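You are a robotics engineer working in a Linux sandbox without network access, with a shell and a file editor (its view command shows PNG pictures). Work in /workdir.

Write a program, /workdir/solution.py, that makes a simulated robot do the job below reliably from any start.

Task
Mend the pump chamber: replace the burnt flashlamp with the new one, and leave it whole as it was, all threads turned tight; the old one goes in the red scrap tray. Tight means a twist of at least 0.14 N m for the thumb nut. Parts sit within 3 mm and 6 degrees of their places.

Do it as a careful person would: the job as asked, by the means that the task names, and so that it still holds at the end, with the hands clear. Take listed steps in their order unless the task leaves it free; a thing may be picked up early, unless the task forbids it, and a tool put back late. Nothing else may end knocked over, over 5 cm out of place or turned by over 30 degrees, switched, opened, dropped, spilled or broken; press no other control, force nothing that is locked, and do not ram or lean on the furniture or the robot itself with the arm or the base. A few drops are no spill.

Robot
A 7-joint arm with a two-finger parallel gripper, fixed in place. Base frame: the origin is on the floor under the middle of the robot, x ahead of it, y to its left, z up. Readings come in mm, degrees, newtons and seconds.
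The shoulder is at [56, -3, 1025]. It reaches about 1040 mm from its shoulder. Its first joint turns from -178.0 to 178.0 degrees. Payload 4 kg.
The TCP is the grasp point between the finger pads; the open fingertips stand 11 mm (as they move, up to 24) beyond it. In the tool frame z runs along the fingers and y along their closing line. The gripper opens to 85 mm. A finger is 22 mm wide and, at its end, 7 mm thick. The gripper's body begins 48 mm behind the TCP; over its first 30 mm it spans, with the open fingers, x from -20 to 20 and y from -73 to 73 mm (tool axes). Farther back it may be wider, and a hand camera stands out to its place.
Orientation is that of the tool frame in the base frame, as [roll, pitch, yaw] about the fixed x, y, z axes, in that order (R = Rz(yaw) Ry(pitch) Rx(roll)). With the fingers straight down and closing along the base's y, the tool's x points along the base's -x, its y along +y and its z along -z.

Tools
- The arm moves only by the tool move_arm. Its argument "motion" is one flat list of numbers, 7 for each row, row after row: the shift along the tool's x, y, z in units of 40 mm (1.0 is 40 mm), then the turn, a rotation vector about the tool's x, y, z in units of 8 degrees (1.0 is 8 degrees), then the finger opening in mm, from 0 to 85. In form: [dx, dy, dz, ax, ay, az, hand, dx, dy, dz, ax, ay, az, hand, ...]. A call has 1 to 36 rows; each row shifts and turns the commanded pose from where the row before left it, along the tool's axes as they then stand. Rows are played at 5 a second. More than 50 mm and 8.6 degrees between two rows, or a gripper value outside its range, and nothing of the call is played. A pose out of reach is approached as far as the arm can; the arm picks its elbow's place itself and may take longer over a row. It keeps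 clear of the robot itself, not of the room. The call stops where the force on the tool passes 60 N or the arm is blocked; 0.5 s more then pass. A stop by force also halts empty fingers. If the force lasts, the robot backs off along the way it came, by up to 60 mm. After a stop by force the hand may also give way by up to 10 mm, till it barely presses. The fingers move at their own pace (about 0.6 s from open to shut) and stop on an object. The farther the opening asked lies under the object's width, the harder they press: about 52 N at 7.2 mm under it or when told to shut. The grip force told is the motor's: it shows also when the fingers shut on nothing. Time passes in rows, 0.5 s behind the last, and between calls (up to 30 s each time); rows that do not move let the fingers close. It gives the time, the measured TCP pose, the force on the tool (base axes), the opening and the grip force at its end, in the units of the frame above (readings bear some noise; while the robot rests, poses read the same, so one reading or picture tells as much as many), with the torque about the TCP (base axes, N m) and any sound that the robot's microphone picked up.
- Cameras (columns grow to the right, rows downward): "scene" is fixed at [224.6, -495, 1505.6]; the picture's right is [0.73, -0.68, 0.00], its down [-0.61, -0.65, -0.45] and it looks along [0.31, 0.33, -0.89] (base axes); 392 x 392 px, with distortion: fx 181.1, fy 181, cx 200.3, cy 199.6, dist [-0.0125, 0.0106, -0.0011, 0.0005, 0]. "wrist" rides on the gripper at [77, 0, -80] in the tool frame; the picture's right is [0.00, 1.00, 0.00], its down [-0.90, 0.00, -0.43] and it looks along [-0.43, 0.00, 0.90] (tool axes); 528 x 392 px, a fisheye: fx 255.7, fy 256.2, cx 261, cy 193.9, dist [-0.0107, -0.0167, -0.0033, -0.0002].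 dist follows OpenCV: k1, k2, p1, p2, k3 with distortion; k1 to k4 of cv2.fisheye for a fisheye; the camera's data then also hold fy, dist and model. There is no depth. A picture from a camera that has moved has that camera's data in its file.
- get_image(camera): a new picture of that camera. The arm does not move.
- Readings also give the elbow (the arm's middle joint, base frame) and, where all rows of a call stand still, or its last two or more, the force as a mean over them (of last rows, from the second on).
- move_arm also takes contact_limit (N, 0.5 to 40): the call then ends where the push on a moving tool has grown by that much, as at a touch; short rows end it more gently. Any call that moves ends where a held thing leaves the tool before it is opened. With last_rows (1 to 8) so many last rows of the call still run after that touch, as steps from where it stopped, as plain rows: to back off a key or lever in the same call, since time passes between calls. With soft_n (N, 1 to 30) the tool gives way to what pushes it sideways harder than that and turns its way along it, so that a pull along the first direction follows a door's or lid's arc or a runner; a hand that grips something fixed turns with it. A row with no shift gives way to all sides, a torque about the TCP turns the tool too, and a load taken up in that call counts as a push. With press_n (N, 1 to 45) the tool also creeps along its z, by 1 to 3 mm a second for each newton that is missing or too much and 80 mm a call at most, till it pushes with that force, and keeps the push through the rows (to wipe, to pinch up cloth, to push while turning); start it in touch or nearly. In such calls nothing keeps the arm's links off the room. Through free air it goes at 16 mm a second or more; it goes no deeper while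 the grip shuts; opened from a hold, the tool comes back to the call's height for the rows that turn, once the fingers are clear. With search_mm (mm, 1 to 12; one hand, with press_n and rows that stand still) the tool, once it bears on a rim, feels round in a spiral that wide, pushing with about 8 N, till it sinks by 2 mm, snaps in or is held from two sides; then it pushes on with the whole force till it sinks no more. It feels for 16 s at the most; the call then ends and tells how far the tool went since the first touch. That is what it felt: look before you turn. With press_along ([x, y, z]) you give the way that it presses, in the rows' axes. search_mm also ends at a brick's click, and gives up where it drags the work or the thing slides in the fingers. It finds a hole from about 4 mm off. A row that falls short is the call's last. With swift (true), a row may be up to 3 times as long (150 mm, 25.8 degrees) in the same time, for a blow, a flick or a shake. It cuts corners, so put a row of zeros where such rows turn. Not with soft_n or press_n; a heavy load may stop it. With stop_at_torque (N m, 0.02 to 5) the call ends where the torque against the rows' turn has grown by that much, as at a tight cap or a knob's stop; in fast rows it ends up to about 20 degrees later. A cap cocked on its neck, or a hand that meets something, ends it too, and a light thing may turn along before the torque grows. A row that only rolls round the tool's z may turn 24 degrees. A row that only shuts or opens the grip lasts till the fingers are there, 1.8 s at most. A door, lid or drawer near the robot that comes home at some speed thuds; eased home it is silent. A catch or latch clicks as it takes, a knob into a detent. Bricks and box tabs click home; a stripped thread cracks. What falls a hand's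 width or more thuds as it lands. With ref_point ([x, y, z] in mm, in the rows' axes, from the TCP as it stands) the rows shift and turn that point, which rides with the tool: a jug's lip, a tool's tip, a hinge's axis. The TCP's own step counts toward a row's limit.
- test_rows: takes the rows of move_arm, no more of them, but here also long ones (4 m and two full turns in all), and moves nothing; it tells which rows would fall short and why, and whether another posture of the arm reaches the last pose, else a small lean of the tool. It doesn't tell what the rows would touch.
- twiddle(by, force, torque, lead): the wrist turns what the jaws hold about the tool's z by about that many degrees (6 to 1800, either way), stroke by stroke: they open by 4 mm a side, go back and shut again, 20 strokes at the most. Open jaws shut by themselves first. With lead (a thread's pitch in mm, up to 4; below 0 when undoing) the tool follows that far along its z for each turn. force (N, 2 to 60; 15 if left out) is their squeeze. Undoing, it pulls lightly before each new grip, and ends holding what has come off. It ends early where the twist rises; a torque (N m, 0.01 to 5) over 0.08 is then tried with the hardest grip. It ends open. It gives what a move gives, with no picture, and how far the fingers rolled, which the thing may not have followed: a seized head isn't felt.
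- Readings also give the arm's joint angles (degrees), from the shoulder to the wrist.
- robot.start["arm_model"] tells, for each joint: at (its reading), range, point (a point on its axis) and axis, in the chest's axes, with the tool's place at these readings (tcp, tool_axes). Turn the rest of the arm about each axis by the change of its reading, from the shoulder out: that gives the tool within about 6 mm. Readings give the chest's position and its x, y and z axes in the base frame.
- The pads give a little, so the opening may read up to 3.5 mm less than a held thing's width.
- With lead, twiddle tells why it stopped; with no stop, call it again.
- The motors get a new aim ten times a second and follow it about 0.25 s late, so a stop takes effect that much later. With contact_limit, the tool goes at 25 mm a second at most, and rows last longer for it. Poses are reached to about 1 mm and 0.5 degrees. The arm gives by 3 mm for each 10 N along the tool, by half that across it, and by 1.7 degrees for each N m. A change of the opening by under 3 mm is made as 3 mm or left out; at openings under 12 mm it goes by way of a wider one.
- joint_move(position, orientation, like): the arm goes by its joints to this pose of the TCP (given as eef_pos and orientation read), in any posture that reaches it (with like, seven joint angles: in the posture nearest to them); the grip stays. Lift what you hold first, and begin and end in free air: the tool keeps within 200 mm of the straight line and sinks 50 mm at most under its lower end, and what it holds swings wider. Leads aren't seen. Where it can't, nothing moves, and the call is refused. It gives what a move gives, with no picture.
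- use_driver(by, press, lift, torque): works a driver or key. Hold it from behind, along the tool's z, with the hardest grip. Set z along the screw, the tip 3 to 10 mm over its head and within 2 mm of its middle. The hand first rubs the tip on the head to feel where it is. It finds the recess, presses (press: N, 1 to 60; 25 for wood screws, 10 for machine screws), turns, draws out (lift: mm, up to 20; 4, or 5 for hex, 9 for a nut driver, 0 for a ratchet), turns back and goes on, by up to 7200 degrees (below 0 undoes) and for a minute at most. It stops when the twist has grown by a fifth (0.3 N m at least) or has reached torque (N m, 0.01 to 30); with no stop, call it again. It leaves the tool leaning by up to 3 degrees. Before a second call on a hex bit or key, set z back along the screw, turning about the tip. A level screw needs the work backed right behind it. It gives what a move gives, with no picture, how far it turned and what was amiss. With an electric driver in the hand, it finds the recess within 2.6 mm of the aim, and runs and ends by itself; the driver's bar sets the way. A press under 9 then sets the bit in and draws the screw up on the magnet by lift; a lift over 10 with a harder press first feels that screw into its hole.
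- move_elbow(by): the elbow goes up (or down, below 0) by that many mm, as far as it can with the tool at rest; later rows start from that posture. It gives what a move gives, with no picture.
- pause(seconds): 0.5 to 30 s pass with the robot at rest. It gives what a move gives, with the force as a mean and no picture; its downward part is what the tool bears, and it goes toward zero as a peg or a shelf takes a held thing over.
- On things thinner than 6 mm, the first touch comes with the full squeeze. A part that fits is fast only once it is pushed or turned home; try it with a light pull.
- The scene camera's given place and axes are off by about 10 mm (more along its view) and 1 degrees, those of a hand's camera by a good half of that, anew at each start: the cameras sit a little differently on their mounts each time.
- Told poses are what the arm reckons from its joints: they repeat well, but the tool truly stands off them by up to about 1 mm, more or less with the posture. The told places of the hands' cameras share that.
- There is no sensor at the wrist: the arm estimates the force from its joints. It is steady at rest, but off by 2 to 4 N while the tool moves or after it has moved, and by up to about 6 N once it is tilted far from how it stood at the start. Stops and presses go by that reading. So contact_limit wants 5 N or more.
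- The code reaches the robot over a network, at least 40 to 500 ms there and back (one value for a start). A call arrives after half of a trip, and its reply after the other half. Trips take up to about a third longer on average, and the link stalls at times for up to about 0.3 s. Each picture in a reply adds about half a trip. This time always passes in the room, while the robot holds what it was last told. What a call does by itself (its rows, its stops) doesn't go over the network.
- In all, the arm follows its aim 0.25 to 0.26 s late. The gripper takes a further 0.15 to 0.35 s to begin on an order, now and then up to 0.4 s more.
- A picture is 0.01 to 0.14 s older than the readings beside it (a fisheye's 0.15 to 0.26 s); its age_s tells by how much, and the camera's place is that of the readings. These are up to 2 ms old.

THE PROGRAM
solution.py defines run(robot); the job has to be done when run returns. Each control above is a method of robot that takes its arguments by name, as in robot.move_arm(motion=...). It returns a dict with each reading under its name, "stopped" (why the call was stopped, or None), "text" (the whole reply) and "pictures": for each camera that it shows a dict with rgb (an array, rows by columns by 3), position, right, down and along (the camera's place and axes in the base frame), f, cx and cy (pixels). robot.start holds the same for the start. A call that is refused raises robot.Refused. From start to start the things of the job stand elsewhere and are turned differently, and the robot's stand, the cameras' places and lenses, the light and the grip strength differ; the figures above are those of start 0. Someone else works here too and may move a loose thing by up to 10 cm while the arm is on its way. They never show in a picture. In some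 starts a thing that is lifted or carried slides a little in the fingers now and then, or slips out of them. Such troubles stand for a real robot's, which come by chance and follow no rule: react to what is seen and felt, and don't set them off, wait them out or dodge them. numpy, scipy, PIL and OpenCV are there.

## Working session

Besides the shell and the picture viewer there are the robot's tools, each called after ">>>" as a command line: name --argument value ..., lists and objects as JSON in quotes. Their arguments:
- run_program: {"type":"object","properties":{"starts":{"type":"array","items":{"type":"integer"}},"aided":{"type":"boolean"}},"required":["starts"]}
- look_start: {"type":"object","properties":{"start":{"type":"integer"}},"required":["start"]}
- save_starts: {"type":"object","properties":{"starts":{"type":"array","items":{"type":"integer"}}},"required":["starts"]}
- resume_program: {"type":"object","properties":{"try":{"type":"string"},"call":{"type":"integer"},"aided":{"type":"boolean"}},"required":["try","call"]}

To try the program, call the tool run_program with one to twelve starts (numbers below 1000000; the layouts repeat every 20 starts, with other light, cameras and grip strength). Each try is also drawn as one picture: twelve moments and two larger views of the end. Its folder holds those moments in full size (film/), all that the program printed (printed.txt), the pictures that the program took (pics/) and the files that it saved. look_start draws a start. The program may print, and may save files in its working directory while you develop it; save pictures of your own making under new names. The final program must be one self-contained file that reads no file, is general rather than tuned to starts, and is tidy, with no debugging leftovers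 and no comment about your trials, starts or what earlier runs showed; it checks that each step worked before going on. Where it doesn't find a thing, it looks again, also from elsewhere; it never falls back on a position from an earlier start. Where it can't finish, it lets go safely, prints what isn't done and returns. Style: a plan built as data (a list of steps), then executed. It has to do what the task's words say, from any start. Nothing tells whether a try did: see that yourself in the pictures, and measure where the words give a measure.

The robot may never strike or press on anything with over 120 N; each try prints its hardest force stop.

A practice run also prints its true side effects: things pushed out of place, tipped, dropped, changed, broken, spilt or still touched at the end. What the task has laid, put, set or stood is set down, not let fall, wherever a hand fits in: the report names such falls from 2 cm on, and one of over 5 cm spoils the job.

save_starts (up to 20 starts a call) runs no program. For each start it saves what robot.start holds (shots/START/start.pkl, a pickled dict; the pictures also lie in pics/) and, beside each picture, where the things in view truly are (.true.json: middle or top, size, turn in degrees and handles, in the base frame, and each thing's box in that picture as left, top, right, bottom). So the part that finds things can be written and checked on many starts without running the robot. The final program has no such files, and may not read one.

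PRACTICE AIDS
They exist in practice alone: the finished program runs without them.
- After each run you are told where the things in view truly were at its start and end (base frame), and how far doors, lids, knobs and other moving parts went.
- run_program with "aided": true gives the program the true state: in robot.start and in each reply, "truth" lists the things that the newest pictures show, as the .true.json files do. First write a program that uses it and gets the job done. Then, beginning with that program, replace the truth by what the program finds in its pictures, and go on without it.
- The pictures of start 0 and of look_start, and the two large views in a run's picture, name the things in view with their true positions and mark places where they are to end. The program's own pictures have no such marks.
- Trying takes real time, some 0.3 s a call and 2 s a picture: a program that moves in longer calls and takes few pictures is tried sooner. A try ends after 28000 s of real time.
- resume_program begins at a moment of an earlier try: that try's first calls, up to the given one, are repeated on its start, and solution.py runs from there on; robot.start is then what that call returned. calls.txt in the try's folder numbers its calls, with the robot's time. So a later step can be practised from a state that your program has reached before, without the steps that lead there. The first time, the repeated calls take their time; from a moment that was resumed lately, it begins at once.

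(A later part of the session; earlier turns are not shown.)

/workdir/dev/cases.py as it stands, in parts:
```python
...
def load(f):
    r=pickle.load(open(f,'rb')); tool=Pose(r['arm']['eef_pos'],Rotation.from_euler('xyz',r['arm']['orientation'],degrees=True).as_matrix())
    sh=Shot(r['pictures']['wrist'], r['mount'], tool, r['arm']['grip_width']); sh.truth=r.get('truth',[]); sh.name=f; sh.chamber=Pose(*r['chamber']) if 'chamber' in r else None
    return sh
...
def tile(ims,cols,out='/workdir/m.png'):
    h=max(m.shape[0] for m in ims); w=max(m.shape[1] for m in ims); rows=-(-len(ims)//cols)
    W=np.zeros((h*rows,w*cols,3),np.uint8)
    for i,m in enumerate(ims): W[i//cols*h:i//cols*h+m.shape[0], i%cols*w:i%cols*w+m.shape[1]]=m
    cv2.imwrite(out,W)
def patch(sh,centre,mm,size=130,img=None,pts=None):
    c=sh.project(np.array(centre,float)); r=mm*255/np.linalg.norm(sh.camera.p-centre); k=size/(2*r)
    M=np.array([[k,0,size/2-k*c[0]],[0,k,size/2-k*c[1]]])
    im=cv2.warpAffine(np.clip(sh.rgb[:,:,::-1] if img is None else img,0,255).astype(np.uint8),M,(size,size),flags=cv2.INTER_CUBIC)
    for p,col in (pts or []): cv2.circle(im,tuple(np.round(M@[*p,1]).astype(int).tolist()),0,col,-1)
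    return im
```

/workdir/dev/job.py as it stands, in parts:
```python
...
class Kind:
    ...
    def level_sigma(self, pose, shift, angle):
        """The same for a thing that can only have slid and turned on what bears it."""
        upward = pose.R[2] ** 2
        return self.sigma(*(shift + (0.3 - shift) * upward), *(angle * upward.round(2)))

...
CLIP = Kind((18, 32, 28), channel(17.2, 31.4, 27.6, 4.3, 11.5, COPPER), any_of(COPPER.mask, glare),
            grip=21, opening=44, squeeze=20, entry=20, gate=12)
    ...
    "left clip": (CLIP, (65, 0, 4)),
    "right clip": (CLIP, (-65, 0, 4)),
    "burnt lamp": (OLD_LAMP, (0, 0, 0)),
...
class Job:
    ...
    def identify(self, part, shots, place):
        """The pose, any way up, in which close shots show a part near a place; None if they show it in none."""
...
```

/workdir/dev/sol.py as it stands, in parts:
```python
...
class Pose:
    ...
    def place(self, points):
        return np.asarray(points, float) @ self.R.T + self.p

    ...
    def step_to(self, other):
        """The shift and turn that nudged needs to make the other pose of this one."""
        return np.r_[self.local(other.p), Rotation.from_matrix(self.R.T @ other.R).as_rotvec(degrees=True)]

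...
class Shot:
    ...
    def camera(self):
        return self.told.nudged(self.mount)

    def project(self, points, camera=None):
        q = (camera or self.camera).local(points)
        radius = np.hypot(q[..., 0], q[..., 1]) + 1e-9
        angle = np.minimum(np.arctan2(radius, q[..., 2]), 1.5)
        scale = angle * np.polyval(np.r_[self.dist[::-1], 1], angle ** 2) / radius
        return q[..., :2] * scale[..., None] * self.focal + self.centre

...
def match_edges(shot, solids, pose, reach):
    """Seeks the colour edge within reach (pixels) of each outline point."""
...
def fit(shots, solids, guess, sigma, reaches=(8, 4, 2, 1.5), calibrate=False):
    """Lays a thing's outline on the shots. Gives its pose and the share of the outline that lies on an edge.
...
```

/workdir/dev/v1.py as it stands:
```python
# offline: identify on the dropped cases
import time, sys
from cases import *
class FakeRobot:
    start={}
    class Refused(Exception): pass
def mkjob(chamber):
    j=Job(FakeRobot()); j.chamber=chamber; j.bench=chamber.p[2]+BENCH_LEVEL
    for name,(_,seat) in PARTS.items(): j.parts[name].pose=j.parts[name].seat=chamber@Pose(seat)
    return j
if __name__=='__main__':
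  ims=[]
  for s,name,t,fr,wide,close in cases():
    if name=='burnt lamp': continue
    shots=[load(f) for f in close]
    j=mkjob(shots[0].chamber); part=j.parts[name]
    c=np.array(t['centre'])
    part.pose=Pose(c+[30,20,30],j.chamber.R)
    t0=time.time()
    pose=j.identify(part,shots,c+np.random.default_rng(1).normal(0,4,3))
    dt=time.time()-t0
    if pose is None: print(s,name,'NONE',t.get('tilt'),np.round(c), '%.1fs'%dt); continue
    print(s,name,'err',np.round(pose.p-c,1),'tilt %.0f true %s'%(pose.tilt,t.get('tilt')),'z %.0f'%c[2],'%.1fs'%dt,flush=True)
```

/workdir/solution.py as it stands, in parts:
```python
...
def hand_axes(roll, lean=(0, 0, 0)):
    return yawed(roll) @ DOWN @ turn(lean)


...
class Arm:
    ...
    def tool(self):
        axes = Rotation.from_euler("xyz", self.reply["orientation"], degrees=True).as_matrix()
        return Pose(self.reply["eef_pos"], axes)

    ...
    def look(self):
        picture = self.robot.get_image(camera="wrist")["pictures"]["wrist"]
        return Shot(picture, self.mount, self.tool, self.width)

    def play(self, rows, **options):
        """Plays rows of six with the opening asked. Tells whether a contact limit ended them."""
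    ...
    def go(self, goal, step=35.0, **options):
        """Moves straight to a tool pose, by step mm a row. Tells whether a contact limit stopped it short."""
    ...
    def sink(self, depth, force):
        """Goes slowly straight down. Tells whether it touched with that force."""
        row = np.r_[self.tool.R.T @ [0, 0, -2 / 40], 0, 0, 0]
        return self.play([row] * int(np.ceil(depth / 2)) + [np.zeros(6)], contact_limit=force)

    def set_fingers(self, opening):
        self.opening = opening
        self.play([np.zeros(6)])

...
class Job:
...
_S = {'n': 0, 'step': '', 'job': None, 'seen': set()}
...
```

```bash
cd /workdir && sed -n '470,900p' runs/017_start79/log.txt | grep -v "^  fit .*identify" | grep -v "truth" | cut -c1-260 | head -90; grep -n "identify" runs/017_start79/log.txt | tail -24 | cut -c1-200
```

```text
    approach.travel.cross_to.follow 846.1 [503.2 -378.0 1039.2] [-179.5 30.1 29.5] F [0 2 -0] w 85.1 0.0  
    reach_for.approach.travel.set_fingers 847.7 [503.1 -378.1 1039.0] [-179.5 30.1 29.5] F [0 2 -0] w 48.3 0.1  
    approach.travel.go.follow 849.0 [503.3 -379.0 999.6] [179.9 30.1 29.2] F [-1 2 -1] w 48.3 0.0  
  pic 078_take_off-rightclip_fetch-reach_for-approach-confirm
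  fit reach_for.approach.confirm.fit share 0.40 step [-0.0 0.3 0.7 0.3 -0.0 -0.0] at [458.4 -404.2 909.7] yaw 128.6 
    look_from.travel.cross_to.follow 850.7 [503.5 -379.1 1038.6] [179.9 30.0 29.3] F [-0 1 -1] w 48.3 0.1  
    look_from.travel.cross_to.follow 853.5 [465.1 -369.2 1043.7] [177.9 20.3 -16.2] F [-1 2 0] w 48.3 0.1  ['out of reach, approached as far as the arm can: row 8 (row 8: joint 6 at its end (1 is at the shoulder); short by 3.0 mm and 8.0 degrees)']
    look_from.travel.cross_to.follow 858.6 [423.5 -403.8 1037.3] [180.0 -0.1 179.5] F [2 1 1] w 48.3 0.1  
    views_round.look_from.travel.set_fingers 860.0 [423.5 -403.9 1037.0] [180.0 -0.1 179.5] F [2 1 1] w 85.1 0.0  
  pic 079_take_off-rightclip_search-find_loose-views_round-look_from
    look_from.travel.cross_to.follow 863.7 [456.2 -439.3 1036.3] [179.6 0.3 -90.6] F [0 1 1] w 85.1 0.2  
  pic 080_take_off-rightclip_search-find_loose-views_round-look_from
    look_from.travel.cross_to.follow 867.5 [493.7 -405.0 1036.8] [179.8 -0.1 -0.2] F [1 2 -0] w 85.1 0.1  
  pic 081_take_off-rightclip_search-find_loose-views_round-look_from
    look_from.travel.cross_to.follow 871.2 [457.6 -369.3 1037.7] [179.7 0.0 89.6] F [1 1 1] w 85.1 0.1  
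  pic 082_take_off-rightclip_search-find_loose-views_round-look_from
    approach.travel.cross_to.follow 888.9 [503.1 -378.2 1038.7] [180.0 30.2 28.8] F [-2 2 -0] w 85.1 0.0  
    reach_for.approach.travel.set_fingers 890.2 [502.9 -378.4 1038.6] [-179.9 30.2 28.9] F [-2 2 -0] w 48.3 0.0  
    approach.travel.go.follow 891.6 [503.1 -378.7 1000.2] [-179.9 29.8 29.3] F [-1 1 -0] w 48.3 0.1  
  pic 083_take_off-rightclip_fetch-reach_for-approach-confirm
  fit reach_for.approach.confirm.fit share 0.40 step [-0.0 0.4 0.8 0.2 -0.0 -0.0] at [458.5 -404.1 909.8] yaw 169.5 
    look_from.travel.cross_to.follow 893.3 [503.3 -378.3 1038.5] [-179.9 29.8 29.4] F [-1 0 -1] w 48.3 0.0  
    look_from.travel.cross_to.follow 894.9 [479.6 -371.4 1039.7] [179.5 26.6 9.2] F [-1 1 -0] w 48.3 0.2  ['out of reach, approached as far as the arm can: row 3 (row 3: joint 6 at its end (1 is at the shoulder); short by 4.0 mm and 4.0 degrees)']
    look_from.travel.cross_to.follow 895.8 [476.9 -370.2 1040.6] [179.0 25.8 5.2] F [-2 0 0] w 48.3 0.0  ['out of reach, approached as far as the arm can: row 1 (row 1: joint 6 at its end (1 is at the shoulder); short by 3.0 mm and 4.0 degrees)']
    look_from.travel.cross_to.follow 896.8 [473.5 -371.0 1040.7] [178.6 24.8 1.3] F [-1 0 -0] w 48.3 0.2  ['out of reach, approached as far as the arm can: row 1 (row 1: joint 6 at its end (1 is at the shoulder); short by 2.0 mm and 4.0 degrees)']
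!!! TROUBLE take_off-rightclip a place is out of reach
    look_from.travel.cross_to.follow 897.7 [472.1 -370.4 1042.3] [177.9 23.8 -2.5] F [-0 1 -0] w 48.3 0.0  ['out of reach, approached as far as the arm can: row 1 (row 1: joint 6 at its end (1 is at the shoulder); short by 2.0 mm and 4.0 degrees)']
    look_from.travel.cross_to.follow 898.7 [470.5 -371.1 1043.6] [177.6 22.6 -6.4] F [0 1 -1] w 48.3 0.0  ['out of reach, approached as far as the arm can: row 1 (row 1: joint 6 at its end (1 is at the shoulder); short by 2.0 mm and 4.0 degrees)']
    look_from.travel.cross_to.follow 899.6 [469.3 -371.8 1045.0] [177.4 21.6 -10.7] F [-0 1 -1] w 48.3 0.0  ['out of reach, approached as far as the arm can: row 1 (row 1: joint 6 at its end (1 is at the shoulder); short by 1.0 mm and 3.0 degrees)']
!!! TROUBLE take_off-rightclip a place is out of reach
    look_from.travel.cross_to.follow 904.9 [424.6 -404.8 1037.2] [-179.3 0.1 -177.8] F [1 2 1] w 48.3 0.1  
    views_round.look_from.travel.set_fingers 906.5 [424.4 -404.9 1037.0] [-179.4 0.1 -177.8] F [1 2 1] w 85.1 0.0  
  pic 084_take_off-rightclip_search-find_loose-views_round-look_from
    look_from.travel.cross_to.follow 910.0 [457.4 -439.6 1037.0] [-180.0 0.4 -90.3] F [-0 2 0] w 85.1 0.0  
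  pic 085_take_off-rightclip_search-find_loose-views_round-look_from
    look_from.travel.cross_to.follow 913.7 [493.4 -404.6 1036.7] [179.9 0.0 -0.6] F [0 1 -0] w 85.1 0.0  
  pic 086_take_off-rightclip_search-find_loose-views_round-look_from
    look_from.travel.cross_to.follow 917.4 [457.6 -369.3 1037.2] [179.9 0.3 89.5] F [0 1 0] w 85.1 0.1  
  pic 087_take_off-rightclip_search-find_loose-views_round-look_from
    approach.travel.cross_to.follow 934.8 [502.9 -379.3 1038.5] [-179.8 30.0 29.3] F [-1 1 -1] w 85.1 0.0  
    reach_for.approach.travel.set_fingers 936.4 [502.8 -379.4 1038.3] [-179.8 30.0 29.4] F [-1 1 -1] w 48.3 0.0  
    approach.travel.go.follow 937.7 [503.5 -378.1 1000.1] [-179.7 30.0 28.9] F [-1 0 -0] w 48.3 0.0  
  pic 088_take_off-rightclip_fetch-reach_for-approach-confirm
  fit reach_for.approach.confirm.fit share 0.40 step [0.0 -0.2 0.8 -0.1 0.0 -0.0] at [458.5 -404.1 909.7] yaw -36.5 
    look_from.travel.cross_to.follow 939.5 [502.8 -378.8 1040.0] [-179.8 30.0 28.9] F [-0 2 -1] w 48.3 0.1  
    look_from.travel.cross_to.follow 942.3 [464.2 -367.6 1040.9] [178.7 20.9 -16.5] F [0 1 -1] w 48.3 0.1  ['out of reach, approached as far as the arm can: row 8 (row 8: joint 6 at its end (1 is at the shoulder); short by 3.0 mm and 8.0 degrees)']
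    look_from.travel.cross_to.follow 947.5 [423.2 -403.7 1037.2] [-179.8 0.2 179.3] F [1 1 -0] w 48.3 0.0  
    views_round.look_from.travel.set_fingers 949.0 [423.2 -403.9 1037.0] [-179.8 0.2 179.4] F [1 1 -0] w 85.1 0.1  
  pic 089_take_off-rightclip_search-find_loose-views_round-look_from
    look_from.travel.cross_to.follow 952.8 [456.6 -438.9 1036.4] [179.8 0.1 -90.1] F [-0 1 0] w 85.1 0.1  
  pic 090_take_off-rightclip_search-find_loose-views_round-look_from
    look_from.travel.cross_to.follow 956.5 [494.0 -404.8 1037.4] [-180.0 -0.1 -0.7] F [0 1 -1] w 85.1 0.0  
  pic 091_take_off-rightclip_search-find_loose-views_round-look_from
    look_from.travel.cross_to.follow 960.3 [456.6 -369.4 1036.5] [179.8 0.0 89.5] F [0 2 -1] w 85.1 0.0  
  pic 092_take_off-rightclip_search-find_loose-views_round-look_from
    approach.travel.cross_to.follow 979.0 [503.9 -378.4 1038.8] [179.8 30.2 29.1] F [-2 2 -1] w 85.1 0.0  
    reach_for.approach.travel.set_fingers 980.3 [503.7 -378.6 1038.6] [179.9 30.2 29.1] F [-2 1 -2] w 48.3 0.2  
    approach.travel.go.follow 981.7 [503.4 -378.6 999.6] [179.9 30.2 29.1] F [0 1 0] w 48.3 0.0  
  pic 093_take_off-rightclip_fetch-reach_for-approach-confirm
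  fit reach_for.approach.confirm.fit share 0.40 step [0.0 0.3 0.2 0.0 -0.0 -0.0] at [458.1 -404.4 909.8] yaw 127.6 
    look_from.travel.cross_to.follow 983.4 [503.1 -378.6 1039.5] [-179.6 30.1 29.5] F [-1 1 -0] w 48.3 0.0  
    look_from.travel.cross_to.follow 985.3 [476.2 -369.4 1041.4] [179.0 26.2 5.8] F [-1 0 0] w 48.3 0.1  ['out of reach, approached as far as the arm can: row 4 (row 4: joint 6 at its end (1 is at the shoulder); short by 8.0 mm and 8.0 degrees)']
    look_from.travel.cross_to.follow 986.4 [473.5 -369.6 1042.0] [178.5 25.1 1.9] F [0 1 -1] w 48.3 0.0  ['out of reach, approached as far as the arm can: row 1 (row 1: joint 6 at its end (1 is at the shoulder); short by 3.0 mm and 4.0 degrees)']
    look_from.travel.cross_to.follow 987.3 [472.5 -370.3 1043.9] [178.2 23.8 -1.7] F [0 1 1] w 48.3 0.1  ['out of reach, approached as far as the arm can: row 1 (row 1: joint 6 at its end (1 is at the shoulder); short by 3.0 mm and 4.0 degrees)']
!!! TROUBLE take_off-rightclip a place is out of reach
=== STEP withdraw
    look_from.travel.cross_to.follow 988.2 [471.5 -369.0 1048.2] [177.8 23.6 -1.9] F [1 2 -1] w 48.3 0.0  ['out of reach, approached as far as the arm can: row 1 (row 1: joint 6 at its end (1 is at the shoulder); short by 4.0 mm and 0.0 degrees)']
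    look_from.travel.cross_to.follow 989.2 [470.6 -369.4 1053.1] [177.8 23.5 -1.9] F [1 1 -0] w 48.3 0.1  ['out of reach, approached as far as the arm can: row 1 (row 1: joint 6 at its end (1 is at the shoulder); short by 4.0 mm and 0.0 degrees)']
    look_from.travel.cross_to.follow 992.8 [349.6 33.7 1148.0] [179.6 -25.0 6.6] F [2 1 -0] w 48.3 0.1  
    view_from_above.look_from.travel.set_fingers 994.2 [349.5 33.9 1148.0] [179.7 -25.0 6.6] F [2 1 -0] w 85.1 0.0  
  pic 094_withdraw_withdraw-view_from_above-look_from
END
641:  fit find_loose.identify.weigh.fit share 0.25 step [-1.9 -0.4 -0.3 -5.5 11.3 11.7] at [462.0 -401.0 912.6] yaw 24.7 
642:  fit find_loose.identify.weigh.fit share 0.28 step [-0.6 0.9 0.1 -0.0 0.0 -1.5] at [461.8 -402.1 914.7] yaw 26.9 
643:  fit find_loose.identify.weigh.fit share 0.46 step [0.1 -0.0 -0.0 0.2 -0.9 -0.3] at [457.8 -404.2 909.6] yaw -172.7 
644:  fit find_loose.identify.weigh.fit share 0.47 step [0.1 0.0 0.0 -0.0 -0.0 0.0] at [457.8 -404.2 909.6] yaw 6.8 
645:  fit find_loose.identify.weigh.fit share 0.21 step [2.1 -2.8 7.0 11.4 -6.5 10.3] at [456.3 -407.4 916.7] yaw -51.1 
646:  fit find_loose.identify.weigh.fit share 0.13 step [-0.7 0.1 -0.1 -0.0 -0.0 5.1] at [455.9 -406.8 914.7] yaw -45.2 
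647:  fit find_loose.identify.weigh.fit share 0.33 step [2.9 -3.0 -0.7 3.9 0.9 -4.3] at [459.9 -402.2 906.6] yaw 30.3 
648:  fit find_loose.identify.weigh.fit share 0.13 step [-2.5 0.0 2.7 0.0 -1.2 0.0] at [459.1 -405.8 916.8] yaw 29.0 
649:  fit find_loose.identify.weigh.fit share 0.15 step [-3.0 -2.2 6.2 13.7 10.5 -8.1] at [457.3 -407.9 903.4] yaw 126.1 
650:  fit find_loose.identify.weigh.fit share 0.16 step [-2.0 0.4 -0.0 -0.0 0.0 10.6] at [458.8 -409.3 914.8] yaw 116.9 
651:  fit find_loose.identify.weigh.fit share 0.31 step [-2.9 -2.8 -0.3 2.9 -0.0 4.0] at [460.4 -403.1 906.8] yaw -150.9 
652:  fit find_loose.identify.weigh.fit share 0.10 step [2.4 -0.1 1.3 -0.0 -0.1 -0.0] at [457.7 -403.1 916.7] yaw -150.9 
653:  fit find_loose.identify.weigh.fit share 0.35 step [-1.5 -0.9 -0.1 -2.6 8.7 15.9] at [456.9 -404.6 911.1] yaw 59.2 
654:  fit find_loose.identify.weigh.fit share 0.30 step [-0.0 -0.9 1.3 5.0 0.0 0.0] at [456.8 -406.2 909.8] yaw -120.7 
655:  fit find_loose.identify.weigh.fit share 0.21 step [-3.3 1.3 4.1 -9.0 3.0 0.2] at [460.0 -401.4 905.6] yaw -150.7 
656:  fit find_loose.identify.weigh.fit share 0.27 step [-1.1 -1.4 0.1 -0.0 -0.0 1.3] at [461.7 -402.1 914.6] yaw -152.2 
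657:  fit find_loose.identify.weigh.fit share 0.19 step [-3.0 7.1 -1.6 -15.9 8.1 -14.2] at [457.8 -407.7 916.8] yaw 125.4 
658:  fit find_loose.identify.weigh.fit share 0.12 step [2.3 -0.1 -2.4 -0.0 -0.1 0.0] at [454.5 -407.3 916.7] yaw 127.3 
659:  fit find_loose.identify.weigh.fit share 0.21 step [0.7 -0.0 -1.5 8.4 25.2 7.2] at [458.4 -403.9 908.1] yaw 38.9 
660:  fit find_loose.identify.weigh.fit share 0.19 step [1.2 -0.8 -0.1 0.0 0.0 1.2] at [459.9 -403.9 914.7] yaw 37.8 
661:  fit find_loose.identify.weigh.fit share 0.35 step [0.9 -0.3 0.7 1.4 3.1 -18.2] at [457.6 -403.5 908.8] yaw 18.8 
662:  fit find_loose.identify.weigh.fit share 0.26 step [0.1 2.0 0.9 -0.5 0.0 0.0] at [455.4 -403.6 909.7] yaw -161.2 
663:  fit find_loose.identify.weigh.fit share 0.23 step [-3.4 -6.7 3.0 -7.8 -6.7 9.0] at [456.8 -408.7 916.3] yaw 125.4 
664:  fit find_loose.identify.weigh.fit share 0.10 step [1.7 0.1 1.4 0.0 -7.1 0.0] at [454.6 -408.1 916.7] yaw 133.1 
```

```bash
cd /workdir && n=$(grep -n "STEP put_on-rightclip" runs/017_start125/log.txt | head -1 | cut -d: -f1); sed -n "$n,+400p" runs/017_start125/log.txt | grep -v "^  fit .*identify" | grep -v "truth.*\(lamp\|tray\|post\|glasses\|nut\)" | grep -v "views_round\|look_from" | cut -c1-250 | head -110
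```

```text
=== STEP put_on-rightclip
    approach.travel.cross_to.follow 743.5 [660.4 -60.5 1037.0] [-179.8 0.1 -90.0] F [2 2 1] w 27.6 0.0  
    approach.travel.cross_to.follow 745.6 [573.7 -133.0 1036.8] [179.9 -0.1 -90.0] F [-0 0 0] w 27.6 0.1  
    reach_for.approach.travel.set_fingers 747.2 [574.0 -132.8 1036.8] [179.8 -0.2 -90.0] F [-0 0 0] w 44.8 0.1  
    approach.travel.go.follow 748.8 [573.4 -132.7 998.9] [-179.9 0.2 -90.0] F [0 2 1] w 44.8 0.0  
  pic 066_put_on-rightclip_fetch-reach_for-approach-confirm
        truth ('chamber cover', (521.0, -34.0, 925.0), -91.0, 0)
  fit reach_for.approach.confirm.fit share 1.00 step [-0.3 0.1 0.2 0.0 0.0 0.1] at [573.6 -133.2 914.6] yaw 90.2 
    reach_for.approach.go.follow 751.0 [573.9 -132.8 970.3] [179.7 -0.1 -89.5] F [0 1 11] w 45.2 1.6  
    reach_for.approach.go.follow 752.4 [573.0 -133.3 969.9] [-180.0 -0.1 -89.9] F [-2 2 19] w 45.6 4.6  
    reach_for.approach.go.follow 753.8 [574.4 -133.8 956.5] [-179.8 0.2 -89.8] F [1 2 7] w 47.2 0.8  
!!! TROUBLE put_on-rightclip a place is out of reach
    approach.travel.go.follow 755.4 [572.6 -133.6 997.3] [-179.9 -0.2 -89.8] F [0 -0 2] w 44.8 0.1  
  pic 067_put_on-rightclip_fetch-reach_for-approach-confirm
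        truth ('reflector hood', (588.0, -61.0, 921.0), -90.0, 0)
        truth ('chamber cover', (519.0, -34.0, 925.0), -90.0, 0)
        truth ('contact clip', (579.0, 27.0, 915.0), -90.0, 0)
        truth ('contact clip', (578.0, -134.0, 915.0), -90.0, 0)
  fit reach_for.approach.confirm.fit share 0.97 step [0.2 -3.9 0.1 -0.0 -0.0 -0.5] at [577.5 -133.1 914.7] yaw 89.7 
    reach_for.approach.go.follow 757.7 [577.5 -132.9 964.6] [179.9 0.2 -90.4] F [1 2 3] w 44.8 0.3  
  pic 068_put_on-rightclip_fetch-reach_for-approach-confirm
  fit reach_for.approach.confirm.fit share 0.99 step [-0.1 0.1 0.1 -0.0 -0.0 -0.1] at [577.4 -133.1 914.8] yaw 89.6 
    reach_for.approach.go.follow 760.1 [577.9 -132.4 964.6] [179.8 0.2 -90.4] F [1 3 2] w 44.8 0.0 stopped in row 3: the force on the tool changed by as much as was asked; the commanded pos 
  pic 069_put_on-rightclip_fetch-reach_for-approach-confirm
  fit reach_for.approach.confirm.fit share 0.99 step [-0.3 -0.0 0.1 -0.0 -0.0 -0.0] at [577.4 -133.5 914.9] yaw 89.6 
    reach_for.approach.go.follow 762.8 [577.8 -132.4 994.0] [-180.0 0.2 -90.4] F [1 1 0] w 44.8 0.0  
  fit search.find_loose.take_stock.fit share 0.91 step [-0.5 0.1 0.3 0.0 0.0 0.0] at [581.0 -204.1 911.1] yaw 89.8 
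  fit search.find_loose.take_stock.fit share 0.17 step [13.6 -15.7 0.6 0.0 -0.0 -0.0] at [518.8 -44.6 925.0] yaw 89.9 
  fit search.find_loose.take_stock.fit share 0.91 step [-0.0 -9.2 0.3 -0.0 0.0 -0.8] at [587.4 -61.0 921.0] yaw 89.6 
    approach.travel.cross_to.follow 791.7 [577.8 -132.6 1035.8] [179.9 0.1 89.9] F [-0 1 0] w 84.8 0.1  
    reach_for.approach.travel.set_fingers 793.5 [577.7 -132.7 1036.0] [179.9 0.1 89.9] F [-0 1 0] w 44.8 0.1  
    approach.travel.go.follow 795.2 [576.4 -133.1 999.1] [-179.9 0.1 89.9] F [-0 3 2] w 44.8 0.1  
  pic 074_put_on-rightclip_fetch-reach_for-approach-confirm
  fit reach_for.approach.confirm.fit share 0.96 step [-0.6 -0.2 0.0 -0.0 0.0 -0.2] at [577.4 -133.6 914.3] yaw 89.6 
    reach_for.approach.go.follow 797.4 [578.1 -133.4 964.5] [-179.9 0.1 89.4] F [-0 2 1] w 44.8 0.1  
  pic 075_put_on-rightclip_fetch-reach_for-approach-confirm
  fit reach_for.approach.confirm.fit share 0.85 step [-0.5 -0.3 0.0 0.0 -0.0 0.1] at [577.7 -134.2 914.3] yaw 89.7 
    reach_for.approach.go.follow 799.9 [578.2 -133.7 964.5] [-179.9 0.1 89.4] F [-1 1 1] w 44.8 0.0 stopped in row 3: the force on the tool changed by as much as was asked; the commanded pos 
  pic 076_put_on-rightclip_fetch-reach_for-approach-confirm
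  fit reach_for.approach.confirm.fit share 0.88 step [0.1 -0.0 0.0 0.0 -0.0 0.2] at [577.8 -134.1 914.3] yaw 89.9 
    reach_for.approach.go.follow 802.5 [578.5 -133.5 993.8] [180.0 0.1 89.4] F [-1 1 1] w 44.8 0.1  
  fit search.find_loose.take_stock.fit share 0.94 step [-0.3 -0.1 0.4 0.0 0.0 0.0] at [581.1 -204.5 911.2] yaw 89.8 
  fit search.find_loose.take_stock.fit share 1.00 step [0.1 0.2 -0.3 0.0 0.0 0.0] at [637.0 -227.3 910.5] yaw 89.5 
  fit search.find_loose.take_stock.fit share 0.17 step [12.6 -15.8 0.7 0.0 -0.0 -0.0] at [518.9 -45.6 925.1] yaw 89.9 
  fit search.find_loose.take_stock.fit share 0.87 step [-0.2 -0.1 0.8 0.0 -0.0 0.1] at [587.5 -61.2 921.0] yaw 89.7 
    approach.travel.cross_to.follow 848.4 [576.9 -106.6 1038.6] [180.0 -14.9 -90.0] F [1 2 1] w 84.8 0.0  
    reach_for.approach.travel.set_fingers 850.0 [576.8 -106.7 1038.6] [179.9 -14.9 -89.9] F [1 2 1] w 48.8 0.0  
    approach.travel.go.follow 851.4 [577.3 -107.0 1022.8] [179.9 -14.9 -89.9] F [1 0 2] w 48.8 0.2  
  pic 081_put_on-rightclip_fetch-reach_for-approach-confirm
  fit reach_for.approach.confirm.fit share 0.94 step [0.4 0.1 -0.1 -0.0 0.0 -0.4] at [577.3 -132.9 914.2] yaw 89.7 
    reach_for.approach.go.follow 853.8 [577.6 -115.8 990.2] [179.9 -14.9 -90.4] F [1 2 1] w 48.8 0.1  
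  pic 082_put_on-rightclip_fetch-reach_for-approach-confirm
  fit reach_for.approach.confirm.fit share 0.80 step [-0.1 -0.2 0.0 -0.0 0.0 -0.1] at [577.5 -133.1 914.2] yaw 89.6 
    reach_for.approach.go.follow 857.3 [577.9 -122.6 965.0] [179.8 -14.9 -90.4] F [0 2 2] w 48.8 0.1 stopped in row 8: the force on the tool changed by as much as was asked; the commanded pos 
  pic 083_put_on-rightclip_fetch-reach_for-approach-confirm
        truth ('chamber cover', (518.0, -35.0, 925.0), -90.0, 0)
  fit reach_for.approach.confirm.fit share 1.00 step [-0.3 0.1 0.2 0.0 -0.0 0.2] at [577.4 -133.3 914.4] yaw 89.9 
    reach_for.approach.go.follow 860.4 [578.0 -110.1 1009.4] [-180.0 -14.9 -90.4] F [1 2 -1] w 48.8 0.1  
  fit search.find_loose.take_stock.fit share 0.93 step [0.0 0.0 0.3 0.0 0.0 0.0] at [581.0 -204.5 911.0] yaw 89.8 
  fit search.find_loose.take_stock.fit share 0.18 step [12.7 -15.1 0.6 0.0 -0.0 -0.4] at [518.2 -45.5 925.0] yaw 89.6 
  fit search.find_loose.take_stock.fit share 0.88 step [0.1 -0.0 0.6 -0.0 0.0 -0.0] at [587.5 -61.1 920.8] yaw 89.7 
    approach.travel.cross_to.follow 902.5 [587.6 -60.7 1036.2] [179.8 0.0 -90.2] F [-0 1 1] w 85.2 0.0  
    reach_for.approach.travel.set_fingers 904.3 [587.5 -60.8 1036.3] [179.8 0.1 -90.2] F [-0 1 1] w 52.4 0.1  
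    approach.travel.go.follow 905.7 [587.1 -60.8 1010.9] [179.8 0.1 -90.2] F [-0 2 0] w 52.4 0.1  
  pic 088_put_on-rightclip_fetch-reach_for-approach-confirm
  fit reach_for.approach.confirm.fit share 0.92 step [0.2 0.0 0.6 0.0 -0.0 0.1] at [587.5 -60.9 920.8] yaw 89.8 
    reach_for.approach.go.follow 908.0 [587.5 -60.6 977.2] [-179.9 -0.3 -90.2] F [1 1 0] w 52.4 0.1  
  pic 089_put_on-rightclip_fetch-reach_for-approach-confirm
  fit reach_for.approach.confirm.fit share 0.91 step [-0.3 -0.2 0.3 -0.0 0.0 -0.0] at [587.6 -61.1 921.1] yaw 89.8 
    reach_for.approach.go.follow 911.4 [587.9 -61.6 944.2] [179.8 0.1 -90.2] F [1 -0 2] w 52.4 0.0  
  pic 090_put_on-rightclip_fetch-reach_for-approach-confirm
  fit reach_for.approach.confirm.fit share 0.90 step [-0.2 0.0 -0.5 0.0 -0.0 0.0] at [587.6 -61.3 920.7] yaw 89.8 
    fetch.reach_for.pick_up.set_fingers 913.9 [588.0 -61.6 944.4] [179.8 0.1 -90.2] F [1 0 2] w 40.0 41.7  
  pic 091_put_on-rightclip_put_on-fetch-reach_for-pick_up
        truth ('reflector hood', (588.0, -62.0, 921.0), -90.0, 0)
  fit fetch.reach_for.pick_up.fit share 0.85 step [-0.1 -0.2 0.0 0.0 0.0 -0.0] at [588.1 -61.4 920.7] yaw 89.8 
    reach_for.pick_up.go.follow 916.3 [588.0 -61.6 954.2] [179.8 0.1 -90.2] F [2 1 -1] w 40.0 41.6  
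    set_aside.set_down.cross_to.follow 918.0 [588.0 -61.5 981.5] [179.8 0.1 -90.2] F [0 1 -2] w 40.0 41.9  
    set_aside.set_down.cross_to.follow 921.8 [492.5 -227.0 1002.5] [-179.8 0.3 -90.2] F [2 1 -1] w 40.0 42.0  
  pic 092_put_on-rightclip_fetch-set_aside-set_down-check_load
        truth ('reflector hood', (493.0, -227.0, 979.0), -90.0, 0)
  fit set_aside.set_down.check_load.fit share 0.83 step [0.1 -0.2 0.0 0.0 0.1 -0.0] at [493.0 -226.6 978.9] yaw 89.8 
    set_aside.set_down.go.follow 926.1 [493.9 -226.9 951.0] [-179.6 0.0 -89.8] F [-0 1 -0] w 40.0 42.1  
    set_aside.set_down.lower_onto.sink 928.5 [494.7 -226.9 944.4] [179.8 0.1 -89.8] F [-0 2 0] w 40.0 42.4 stopped in row 7: the force on the tool changed by as much as was asked; the commanded pos 
  TOUCH put_on-rightclip h 0.5 off aim [-0.5 -1.1] off seat -
    set_aside.set_down.let_go.set_fingers 930.2 [494.6 -226.8 944.2] [-179.9 -0.3 -89.7] F [-0 2 0] w 52.4 0.0  
    set_down.let_go.go.follow 932.2 [494.2 -226.8 981.9] [-179.8 -0.3 -89.7] F [1 -0 -1] w 52.4 0.1  
  pic 093_put_on-rightclip_put_on-fetch-set_aside-confirm
        truth ('reflector hood', (495.0, -227.0, 921.0), -90.0, 1)
  fit fetch.set_aside.confirm.fit share 0.86 step [-0.5 0.3 0.5 -0.0 0.0 -0.2] at [494.5 -227.2 920.8] yaw 90.0 
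    approach.travel.cross_to.follow 934.6 [493.9 -226.2 1036.0] [-179.8 -0.3 -89.7] F [0 2 -1] w 52.4 0.0  
    approach.travel.cross_to.follow 936.9 [578.0 -133.5 1035.5] [179.8 0.0 -89.8] F [-0 1 -1] w 52.4 0.1  
    reach_for.approach.travel.set_fingers 938.6 [577.8 -133.7 1035.7] [179.8 0.1 -89.8] F [-0 1 -0] w 44.4 0.0  
    approach.travel.go.follow 940.1 [577.5 -133.2 1000.1] [179.8 0.1 -89.8] F [-1 1 1] w 44.4 0.1  
  pic 094_put_on-rightclip_fetch-reach_for-approach-confirm
  fit reach_for.approach.confirm.fit share 1.00 step [0.3 -0.2 0.2 -0.0 0.0 -0.7] at [577.5 -133.0 914.4] yaw 89.5 
    reach_for.approach.go.follow 942.6 [578.3 -133.1 964.4] [-179.6 -0.2 -90.6] F [2 1 3] w 44.4 0.1  
  pic 095_put_on-rightclip_fetch-reach_for-approach-confirm
  fit reach_for.approach.confirm.fit share 0.99 step [0.0 -0.1 0.1 -0.0 0.0 -0.1] at [577.7 -133.0 914.5] yaw 89.4 
    reach_for.approach.go.follow 945.0 [578.4 -133.1 964.4] [-179.6 -0.2 -90.6] F [1 1 2] w 44.4 0.4 stopped in row 3: the force on the tool changed by as much as was asked; the commanded pos 
  pic 096_put_on-rightclip_fetch-reach_for-approach-confirm
  fit reach_for.approach.confirm.fit share 0.99 step [0.0 0.0 0.1 0.0 -0.0 0.1] at [577.6 -133.0 914.6] yaw 89.5 
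    reach_for.approach.go.follow 947.6 [577.7 -133.3 994.0] [-179.5 -0.2 -90.6] F [2 1 0] w 44.4 0.1  
  fit search.find_loose.take_stock.fit share 0.92 step [0.2 -0.0 0.4 0.0 0.0 0.0] at [581.1 -204.3 911.2] yaw 89.8 
  fit search.find_loose.take_stock.fit share 0.17 step [13.4 -15.1 0.5 0.0 -0.0 -0.4] at [518.2 -44.8 924.9] yaw 89.6 
  fit search.find_loose.take_stock.fit share 0.79 step [0.5 0.0 0.0 0.0 -0.0 0.2] at [494.5 -226.7 920.8] yaw 90.2 
    approach.travel.cross_to.follow 979.9 [578.1 -132.8 1035.8] [-179.6 -0.1 90.5] F [-1 1 2] w 85.2 0.1  
    reach_for.approach.travel.set_fingers 982.2 [577.9 -132.8 1035.9] [-179.6 -0.1 90.1] F [-1 1 2] w 44.0 0.1  
    approach.travel.go.follow 983.9 [577.0 -133.3 999.7] [179.7 0.0 90.1] F [-2 1 1] w 44.0 0.1  
  pic 101_put_on-rightclip_fetch-reach_for-approach-confirm
```

```bash
cd /workdir
awk '$0 ~ /^ *[0-9]+/' runs/017_start79/calls.txt | awk 'NR>=185 && NR<=215' | cut -c1-150; head -5 runs/017_start79/calls.txt | cut -c1-200; python dev/mont.py m.png 3 0.7 runs/017_start79/07[0-3]_*.pkl runs/017_start79/069_*.pkl 2>&1 | tail -3; cat dev/mont.py | head -30
```

```text
185 739.1 s move_arm
186 739.4 s get_image
187 740.7 s move_arm
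188 741.0 s get_image
189 744.0 s move_arm
190 744.3 s get_image
191 745.7 s move_arm
192 747.1 s move_arm
193 759.0 s move_arm
194 760.1 s move_arm
195 762.4 s move_arm
196 763.7 s move_arm
197 765.7 s move_arm
198 767.1 s move_arm
199 769.2 s move_arm
200 771.1 s move_arm
201 771.3 s get_image
202 774.8 s move_arm
203 775.1 s get_image
204 778.6 s move_arm
205 778.8 s get_image
206 782.3 s move_arm
207 782.5 s get_image
208 799.3 s move_arm
209 800.6 s move_arm
210 802.0 s move_arm
211 802.2 s get_image
212 803.7 s move_arm
213 805.2 s move_arm
214 806.2 s move_arm
215 807.1 s move_arm
1 9.2 s joint_move
2 9.4 s get_image
3 15.0 s move_arm
4 15.2 s get_image
5 17.7 s move_arm
import sys, cv2, numpy as np
# usage: mont.py out cols scale files...
out, cols, sc = sys.argv[1], int(sys.argv[2]), float(sys.argv[3])
ims=[]
for f in sys.argv[4:]:
    crop=None
    if '@' in f: f,c=f.split('@'); crop=list(map(int,c.split(',')))
    m=cv2.imread(f) if f.endswith('png') else np.ascontiguousarray(list(__import__('pickle').load(open(f,'rb'))['pictures'].values())[0]['rgb'][:,:,::-1])
    if crop: m=m[crop[1]:crop[3],crop[0]:crop[2]]
    m=cv2.resize(m,None,fx=sc,fy=sc,interpolation=cv2.INTER_CUBIC)
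    cv2.putText(m,'/'.join(f.split('/')[-2:])[-30:],(4,14),0,0.45,(0,255,255),1)
    ims.append(m)
h=max(m.shape[0] for m in ims); w=max(m.shape[1] for m in ims)
rows=-(-len(ims)//cols)
W=np.zeros((h*rows,w*cols,3),np.uint8)
for i,m in enumerate(ims): W[i//cols*h:i//cols*h+m.shape[0], i%cols*w:i%cols*w+m.shape[1]]=m
cv2.imwrite(out,W)
```

View /workdir/m.png

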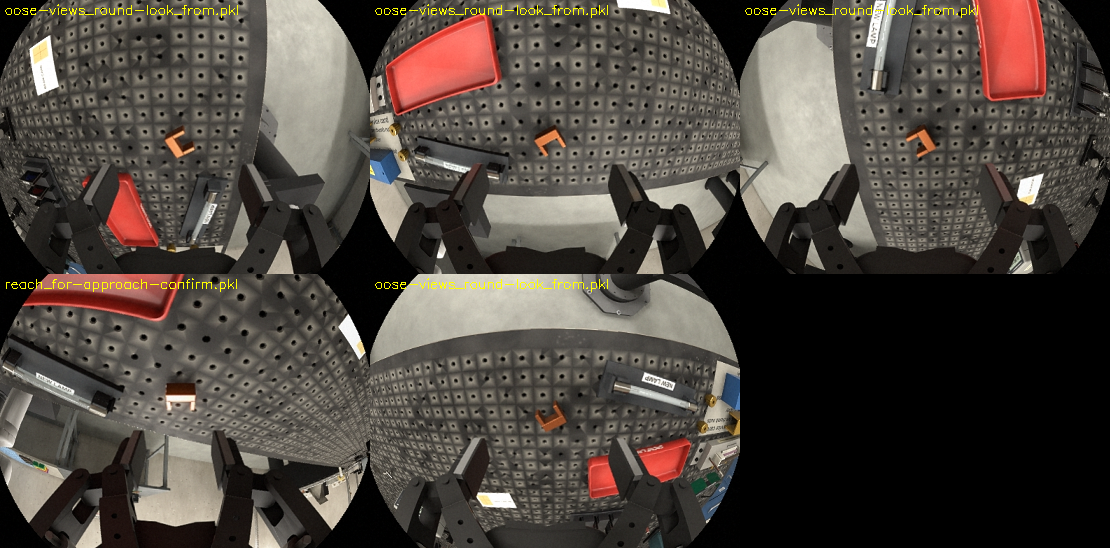

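```bash
cd /workdir/dev && cat > v6.py <<'EOF'
from v1 import *
fs=sorted(glob.glob('/workdir/runs/017_start79/0[67]*.pkl')); fs=[f for f in fs if 69<=int(f.split('/')[-1][:3])<=73]
shots=[load(f) for f in fs]; j=mkjob(shots[0].chamber); part=j.parts['right clip']; part.pose=Pose([458,-405,915],j.chamber.R)
pose=j.identify(part,shots[:4],part.pose.p); print(pose.p,pose.R.round(2))
ims=[]
for sh in shots:
    p,share=fit([sh],CLIP.solids,pose,CLIP.level_sigma(pose,4,3)); print(share,pose.step_to(p).round(1))
    pts,pix,nor,w=match_edges(sh,CLIP.solids,pose,1.5); pr=sh.project(pose.place(pts)); e=((pr-pix)*nor).sum(1)
    ims.append(patch(sh,pose.p,30,size=280,pts=[(q,(0,255,0) if (ww>0.2 and abs(ee)<1.2) else (255,0,0)) for q,ww,ee in zip(pr,w,e)]))
    for q,ww,ee in zip(pr,w,e):
        c=sh.project(pose.p); k=280/(2*30*255/np.linalg.norm(sh.camera.p-pose.p)); cv2.circle(ims[-1],tuple(np.round((q-c)*k+140).astype(int).tolist()),2,(0,255,0) if (ww>0.2 and abs(ee)<1.2) else (255,80,0),-1)
tile(ims,5)
EOF
python v6.py
```

```text
[ 457.67038538 -404.27469207  909.65438983] [[-0.    0.49  0.87]
 [-0.   -0.87  0.49]
 [ 1.    0.    0.  ]]
0.8687626331703076 [-0.1 -0.1 -0.   0.  -0.  -0. ]
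0.945251663824833 [-0.  -0.3  0.   0.  -0.  -0. ]
0.7157949684607984 [-0.1  0.3  0.  -0.6  0.   0. ]
0.5639827488955589 [-0.   0.1  0.1  0.5 -0.  -0. ]
0.40456972246516126 [-0.   0.3  0.2 -0.1  0.   0. ]
```

View /workdir/m.png

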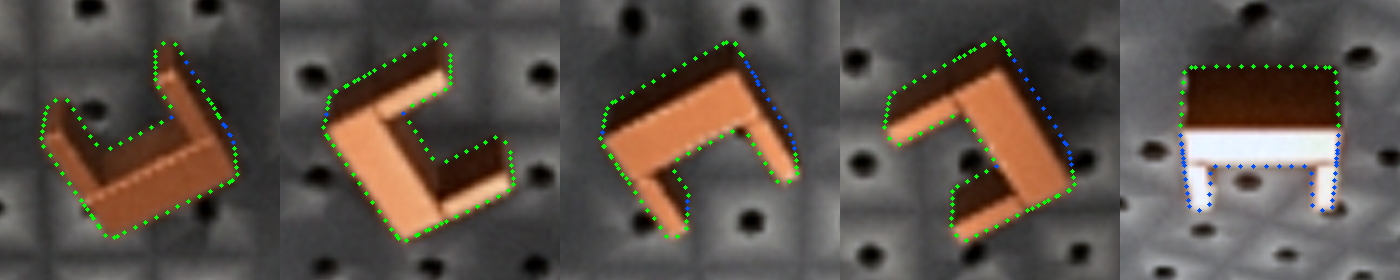

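```bash
cd /workdir && cat runs/01[467]_*/log.txt | grep -E "^  fit .*confirm" | sed 's/.*share //' | awk '{b=int($1*20)/20; h[b]++} END{for(k in h) print k,h[k]}' | sort -n | tr '\n' ';'; echo; grep -E "^  fit .*confirm.* share 0\.[1-4]" runs/01[467]_*/log.txt | cut -c1-200 | grep -v start79 | head -40
cp solution.py /tmp/sol_dev.py
cat > /tmp/exp.py <<'EOF'

def run(robot):
    job = Job(robot); _S['job']=job; arm=job.arm
    job.bench=900.7; arm.opening=48
    def truth(name):
        arm.set_fingers(85); sh=arm.look(); arm.set_fingers(0)
        return [t for t in sh.truth if name in t['name'] and 'centre' in t]
    def nearest(name,c):
        ts=truth(name); return min(ts,key=lambda t:np.linalg.norm(np.array(t['centre'][:2])-c[:2]))
    tests=[('clip',(458,-405),18,(0,-25),8,120),('clip',(458,-425),18,(25,0),14,120),('clip',(473,131),28,(25,0),8,90),('clip',(495,131),28,(0,25),8,90),
           ('hood',(479,41),40,(20,0),8,90),('hood',(499,41),40,(0,-25),8,90),('cover',(403,40),48,(0,25),8,90),('cover',(403,60),48,(12,0),14,90),('nut',(484,-122),21,(15,20),8,90)]
    for name,c,h,d,f,roll in tests:
        try:
            c=np.array(c,float)
            arm.go(Pose([*arm.tool.p[:2],1060],arm.tool.R)); arm.go(Pose([*c,1060],hand_axes(roll)))
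            t=nearest(name,c); c=np.array(t['centre'],float); top=c[2]+h/2
            over=Pose([*c[:2],top+24+6],hand_axes(roll)); arm.go(over,step=15)
            touched=arm.sink(14,6); z0=arm.tool.p[2]
            goal=Pose(arm.tool.p+[*d,0],arm.tool.R)
            rows=[np.r_[arm.tool.R.T@np.r_[d,0]/8/40,0,0,0]]*8
            arm.play([np.zeros(6)]*3+rows+[np.zeros(6)],press_n=f)
            end=arm.tool.p.copy(); F=arm.reply['contact_force']
            arm.go(Pose([*arm.tool.p[:2],1040],arm.tool.R),step=10)
            t2=nearest(name,c+np.r_[d,0])
            print(name,'press',f,'d',d,'touch',touched,'tip-top %.1f'%(z0-24-top),'tool moved',np.round(end-[*c[:2],z0],1),F,'part moved',np.array(t2['centre'])-c,t['yaw'],t2['yaw'],t2.get('tilt'))
        except Trouble as e: print(name,'trouble',e)
EOF
cat /tmp/exp.py >> solution.py
```

```text
0 3;0.1 2;0.15 1;0.2 2;0.25 2;0.3 8;0.35 7;0.4 17;0.45 28;0.5 42;0.55 55;0.6 50;0.65 60;0.7 86;0.75 124;0.8 166;0.85 153;0.9 205;0.95 527;1 314;
runs/014_start60/log.txt:  fit fetch.approach.confirm.fit share 0.47 step [0.1 0.0 -0.2 0.0 0.0 0.0] at [560.4 -9.0 946.5] yaw 89.8 
runs/014_start62/log.txt:  fit fetch.approach.confirm.fit share 0.33 step [0.1 0.1 0.0 0.0 0.0 -0.0] at [602.5 -370.9 926.3] yaw 64.9 
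runs/014_start64/log.txt:  fit fetch.approach.confirm.fit share 0.35 step [0.1 -0.2 -0.2 0.0 -0.0 0.8] at [552.1 -111.8 907.0] yaw 151.6 
runs/014_start64/log.txt:  fit fetch.approach.confirm.fit share 0.43 step [-1.6 0.2 -0.1 0.0 0.0 0.7] at [558.3 -114.0 923.4] yaw 155.3 
runs/014_start64/log.txt:  fit fetch.approach.confirm.fit share 0.32 step [-2.4 2.1 -0.0 -0.0 -0.0 0.5] at [559.6 -116.9 924.0] yaw 155.7 
runs/014_start64/log.txt:  fit fetch.approach.confirm.fit share 0.48 step [-1.5 -0.7 -0.0 0.0 0.0 -3.4] at [554.0 -110.3 908.8] yaw 147.5 
runs/014_start64/log.txt:  fit fetch.approach.confirm.fit share 0.46 step [-3.0 -0.9 -0.1 -0.0 0.0 -4.4] at [554.5 -111.5 914.3] yaw 146.4 
runs/014_start64/log.txt:  fit fetch.approach.confirm.fit share 0.43 step [-1.9 -0.7 -0.1 0.0 0.0 -2.9] at [556.5 -112.0 914.6] yaw 143.5 
runs/014_start64/log.txt:  fit fetch.approach.confirm.fit share 0.48 step [-0.5 0.5 0.0 -0.0 0.0 -2.4] at [552.8 -110.6 906.1] yaw 146.0 
runs/014_start64/log.txt:  fit fetch.approach.confirm.fit share 0.48 step [-0.5 0.8 -0.1 -0.0 0.0 0.5] at [553.7 -114.1 914.7] yaw 156.2 
runs/014_start64/log.txt:  fit fetch.approach.confirm.fit share 0.34 step [-1.8 -0.1 -0.1 -0.0 -0.0 1.2] at [555.4 -114.7 914.8] yaw 157.4 
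runs/014_start64/log.txt:  fit fetch.approach.confirm.fit share 0.47 step [0.1 -0.3 -0.2 -0.0 -0.0 1.0] at [552.0 -111.8 906.5] yaw 152.9 
runs/014_start64/log.txt:  fit put_on.set_aside.confirm.fit share 0.31 step [-2.4 -0.2 0.1 0.0 0.0 -0.0] at [512.6 -147.2 914.2] yaw 90.4 
runs/014_start70/log.txt:  fit fetch.approach.confirm.fit share 0.44 step [-0.3 -0.1 -0.3 0.0 0.0 -0.0] at [560.0 -9.9 945.6] yaw 90.0 
runs/014_start70/log.txt:  fit fetch.approach.confirm.fit share 0.48 step [0.6 -0.3 0.0 0.0 0.0 0.2] at [484.3 -287.8 926.0] yaw 115.2 
runs/014_start70/log.txt:  fit fetch.approach.confirm.fit share 0.46 step [-0.7 0.2 0.1 0.0 0.0 -0.1] at [484.4 -288.5 926.2] yaw 115.1 
runs/014_start78/log.txt:  fit fetch.approach.confirm.fit share 0.44 step [-0.1 -0.1 -0.0 0.0 0.0 0.0] at [610.3 -58.6 946.3] yaw 89.9 
runs/016_start61/log.txt:  fit fetch.approach.confirm.fit share 0.45 step [-0.3 0.1 -0.1 0.0 0.0 -0.0] at [468.1 -378.9 925.5] yaw 75.5 
runs/016_start61/log.txt:  fit fetch.approach.confirm.fit share 0.49 step [0.1 0.1 -0.0 0.0 0.0 -0.0] at [468.0 -378.7 925.4] yaw 75.4 
runs/016_start67/log.txt:  fit fetch.approach.confirm.fit share 0.46 step [-0.1 0.2 -0.0 0.0 0.0 0.0] at [472.0 -345.6 925.4] yaw 97.9 
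runs/016_start67/log.txt:  fit fetch.approach.confirm.fit share 0.47 step [-0.2 0.3 -0.1 0.0 -0.0 0.0] at [551.0 -315.2 919.8] yaw 89.6 
runs/016_start67/log.txt:  fit fetch.approach.confirm.fit share 0.11 step [2.7 3.0 0.0 0.0 0.0 0.0] at [581.4 -233.1 910.7] yaw 89.6 
runs/016_start77/log.txt:  fit fetch.approach.confirm.fit share 0.47 step [0.6 -0.0 -0.4 -0.0 0.4 -0.0] at [604.9 -12.8 918.2] yaw 16.4 
runs/016_start77/log.txt:  fit fetch.approach.confirm.fit share 0.47 step [0.5 -0.0 0.0 0.0 1.1 -0.0] at [605.1 -12.4 918.1] yaw 14.7 
runs/016_start77/log.txt:  fit fetch.approach.confirm.fit share 0.19 step [-6.8 -0.0 0.1 0.0 0.4 -0.0] at [599.1 -14.1 918.3] yaw 14.4 
runs/016_start77/log.txt:  fit fetch.approach.confirm.fit share 0.23 step [-6.5 -0.0 0.3 0.0 -0.5 -0.0] at [598.9 -13.8 918.2] yaw 14.3 
runs/016_start77/log.txt:  fit fetch.approach.confirm.fit share 0.44 step [-0.0 -0.0 0.1 0.0 -0.6 -0.0] at [605.0 -12.3 918.0] yaw 14.2 
runs/016_start77/log.txt:  fit fetch.approach.confirm.fit share 0.47 step [-0.6 -0.0 -0.4 -0.0 -0.7 -0.0] at [604.9 -12.7 918.0] yaw 14.5 
runs/016_start77/log.txt:  fit fetch.approach.confirm.fit share 0.11 step [-4.2 -0.0 0.4 -0.0 -0.0 -0.0] at [600.8 -13.3 918.0] yaw 14.5 
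runs/016_start77/log.txt:  fit fetch.approach.confirm.fit share 0.30 step [-6.0 -0.0 0.2 0.0 1.5 0.0] at [600.5 -13.8 918.3] yaw 9.5 
runs/016_start77/log.txt:  fit fetch.approach.confirm.fit share 0.46 step [-0.4 -0.0 -0.3 -0.0 -0.2 -0.0] at [606.5 -12.8 918.2] yaw 11.3 
runs/016_start77/log.txt:  fit fetch.approach.confirm.fit share 0.21 step [-5.5 -0.0 0.3 0.0 1.2 0.0] at [601.1 -13.6 918.2] yaw 10.1 
runs/016_start77/log.txt:  fit fetch.approach.confirm.fit share 0.37 step [-0.3 0.0 -0.1 -0.0 -0.3 -0.0] at [606.1 -12.8 918.0] yaw 10.9 
runs/016_start77/log.txt:  fit fetch.approach.confirm.fit share 0.45 step [-0.4 -0.0 0.4 -0.0 -1.4 -0.0] at [607.1 -12.7 918.2] yaw 11.8 
runs/016_start77/log.txt:  fit fetch.approach.confirm.fit share 0.49 step [0.0 -0.1 -0.0 0.0 0.1 0.0] at [607.1 -12.7 918.3] yaw 11.7 
runs/016_start77/log.txt:  fit fetch.approach.confirm.fit share 0.40 step [-0.9 0.0 -0.3 -0.0 -0.4 0.0] at [606.2 -12.9 918.0] yaw 11.5 
runs/016_start77/log.txt:  fit fetch.approach.confirm.fit share 0.27 step [-0.0 0.0 -0.2 -0.0 0.3 -0.0] at [607.1 -12.9 918.2] yaw 10.3 
runs/016_start77/log.txt:  fit fetch.approach.confirm.fit share 0.43 step [0.4 0.0 -2.1 -0.0 0.6 -0.0] at [608.2 -14.3 918.1] yaw 8.2 
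runs/016_start77/log.txt:  fit fetch.approach.confirm.fit share 0.35 step [-0.0 -0.0 1.8 0.0 -0.8 0.0] at [608.0 -12.5 918.1] yaw 8.9 
runs/016_start77/log.txt:  fit fetch.approach.confirm.fit share 0.25 step [-0.0 0.0 0.0 0.0 -0.3 0.0] at [607.2 -12.7 917.9] yaw 9.0 
```

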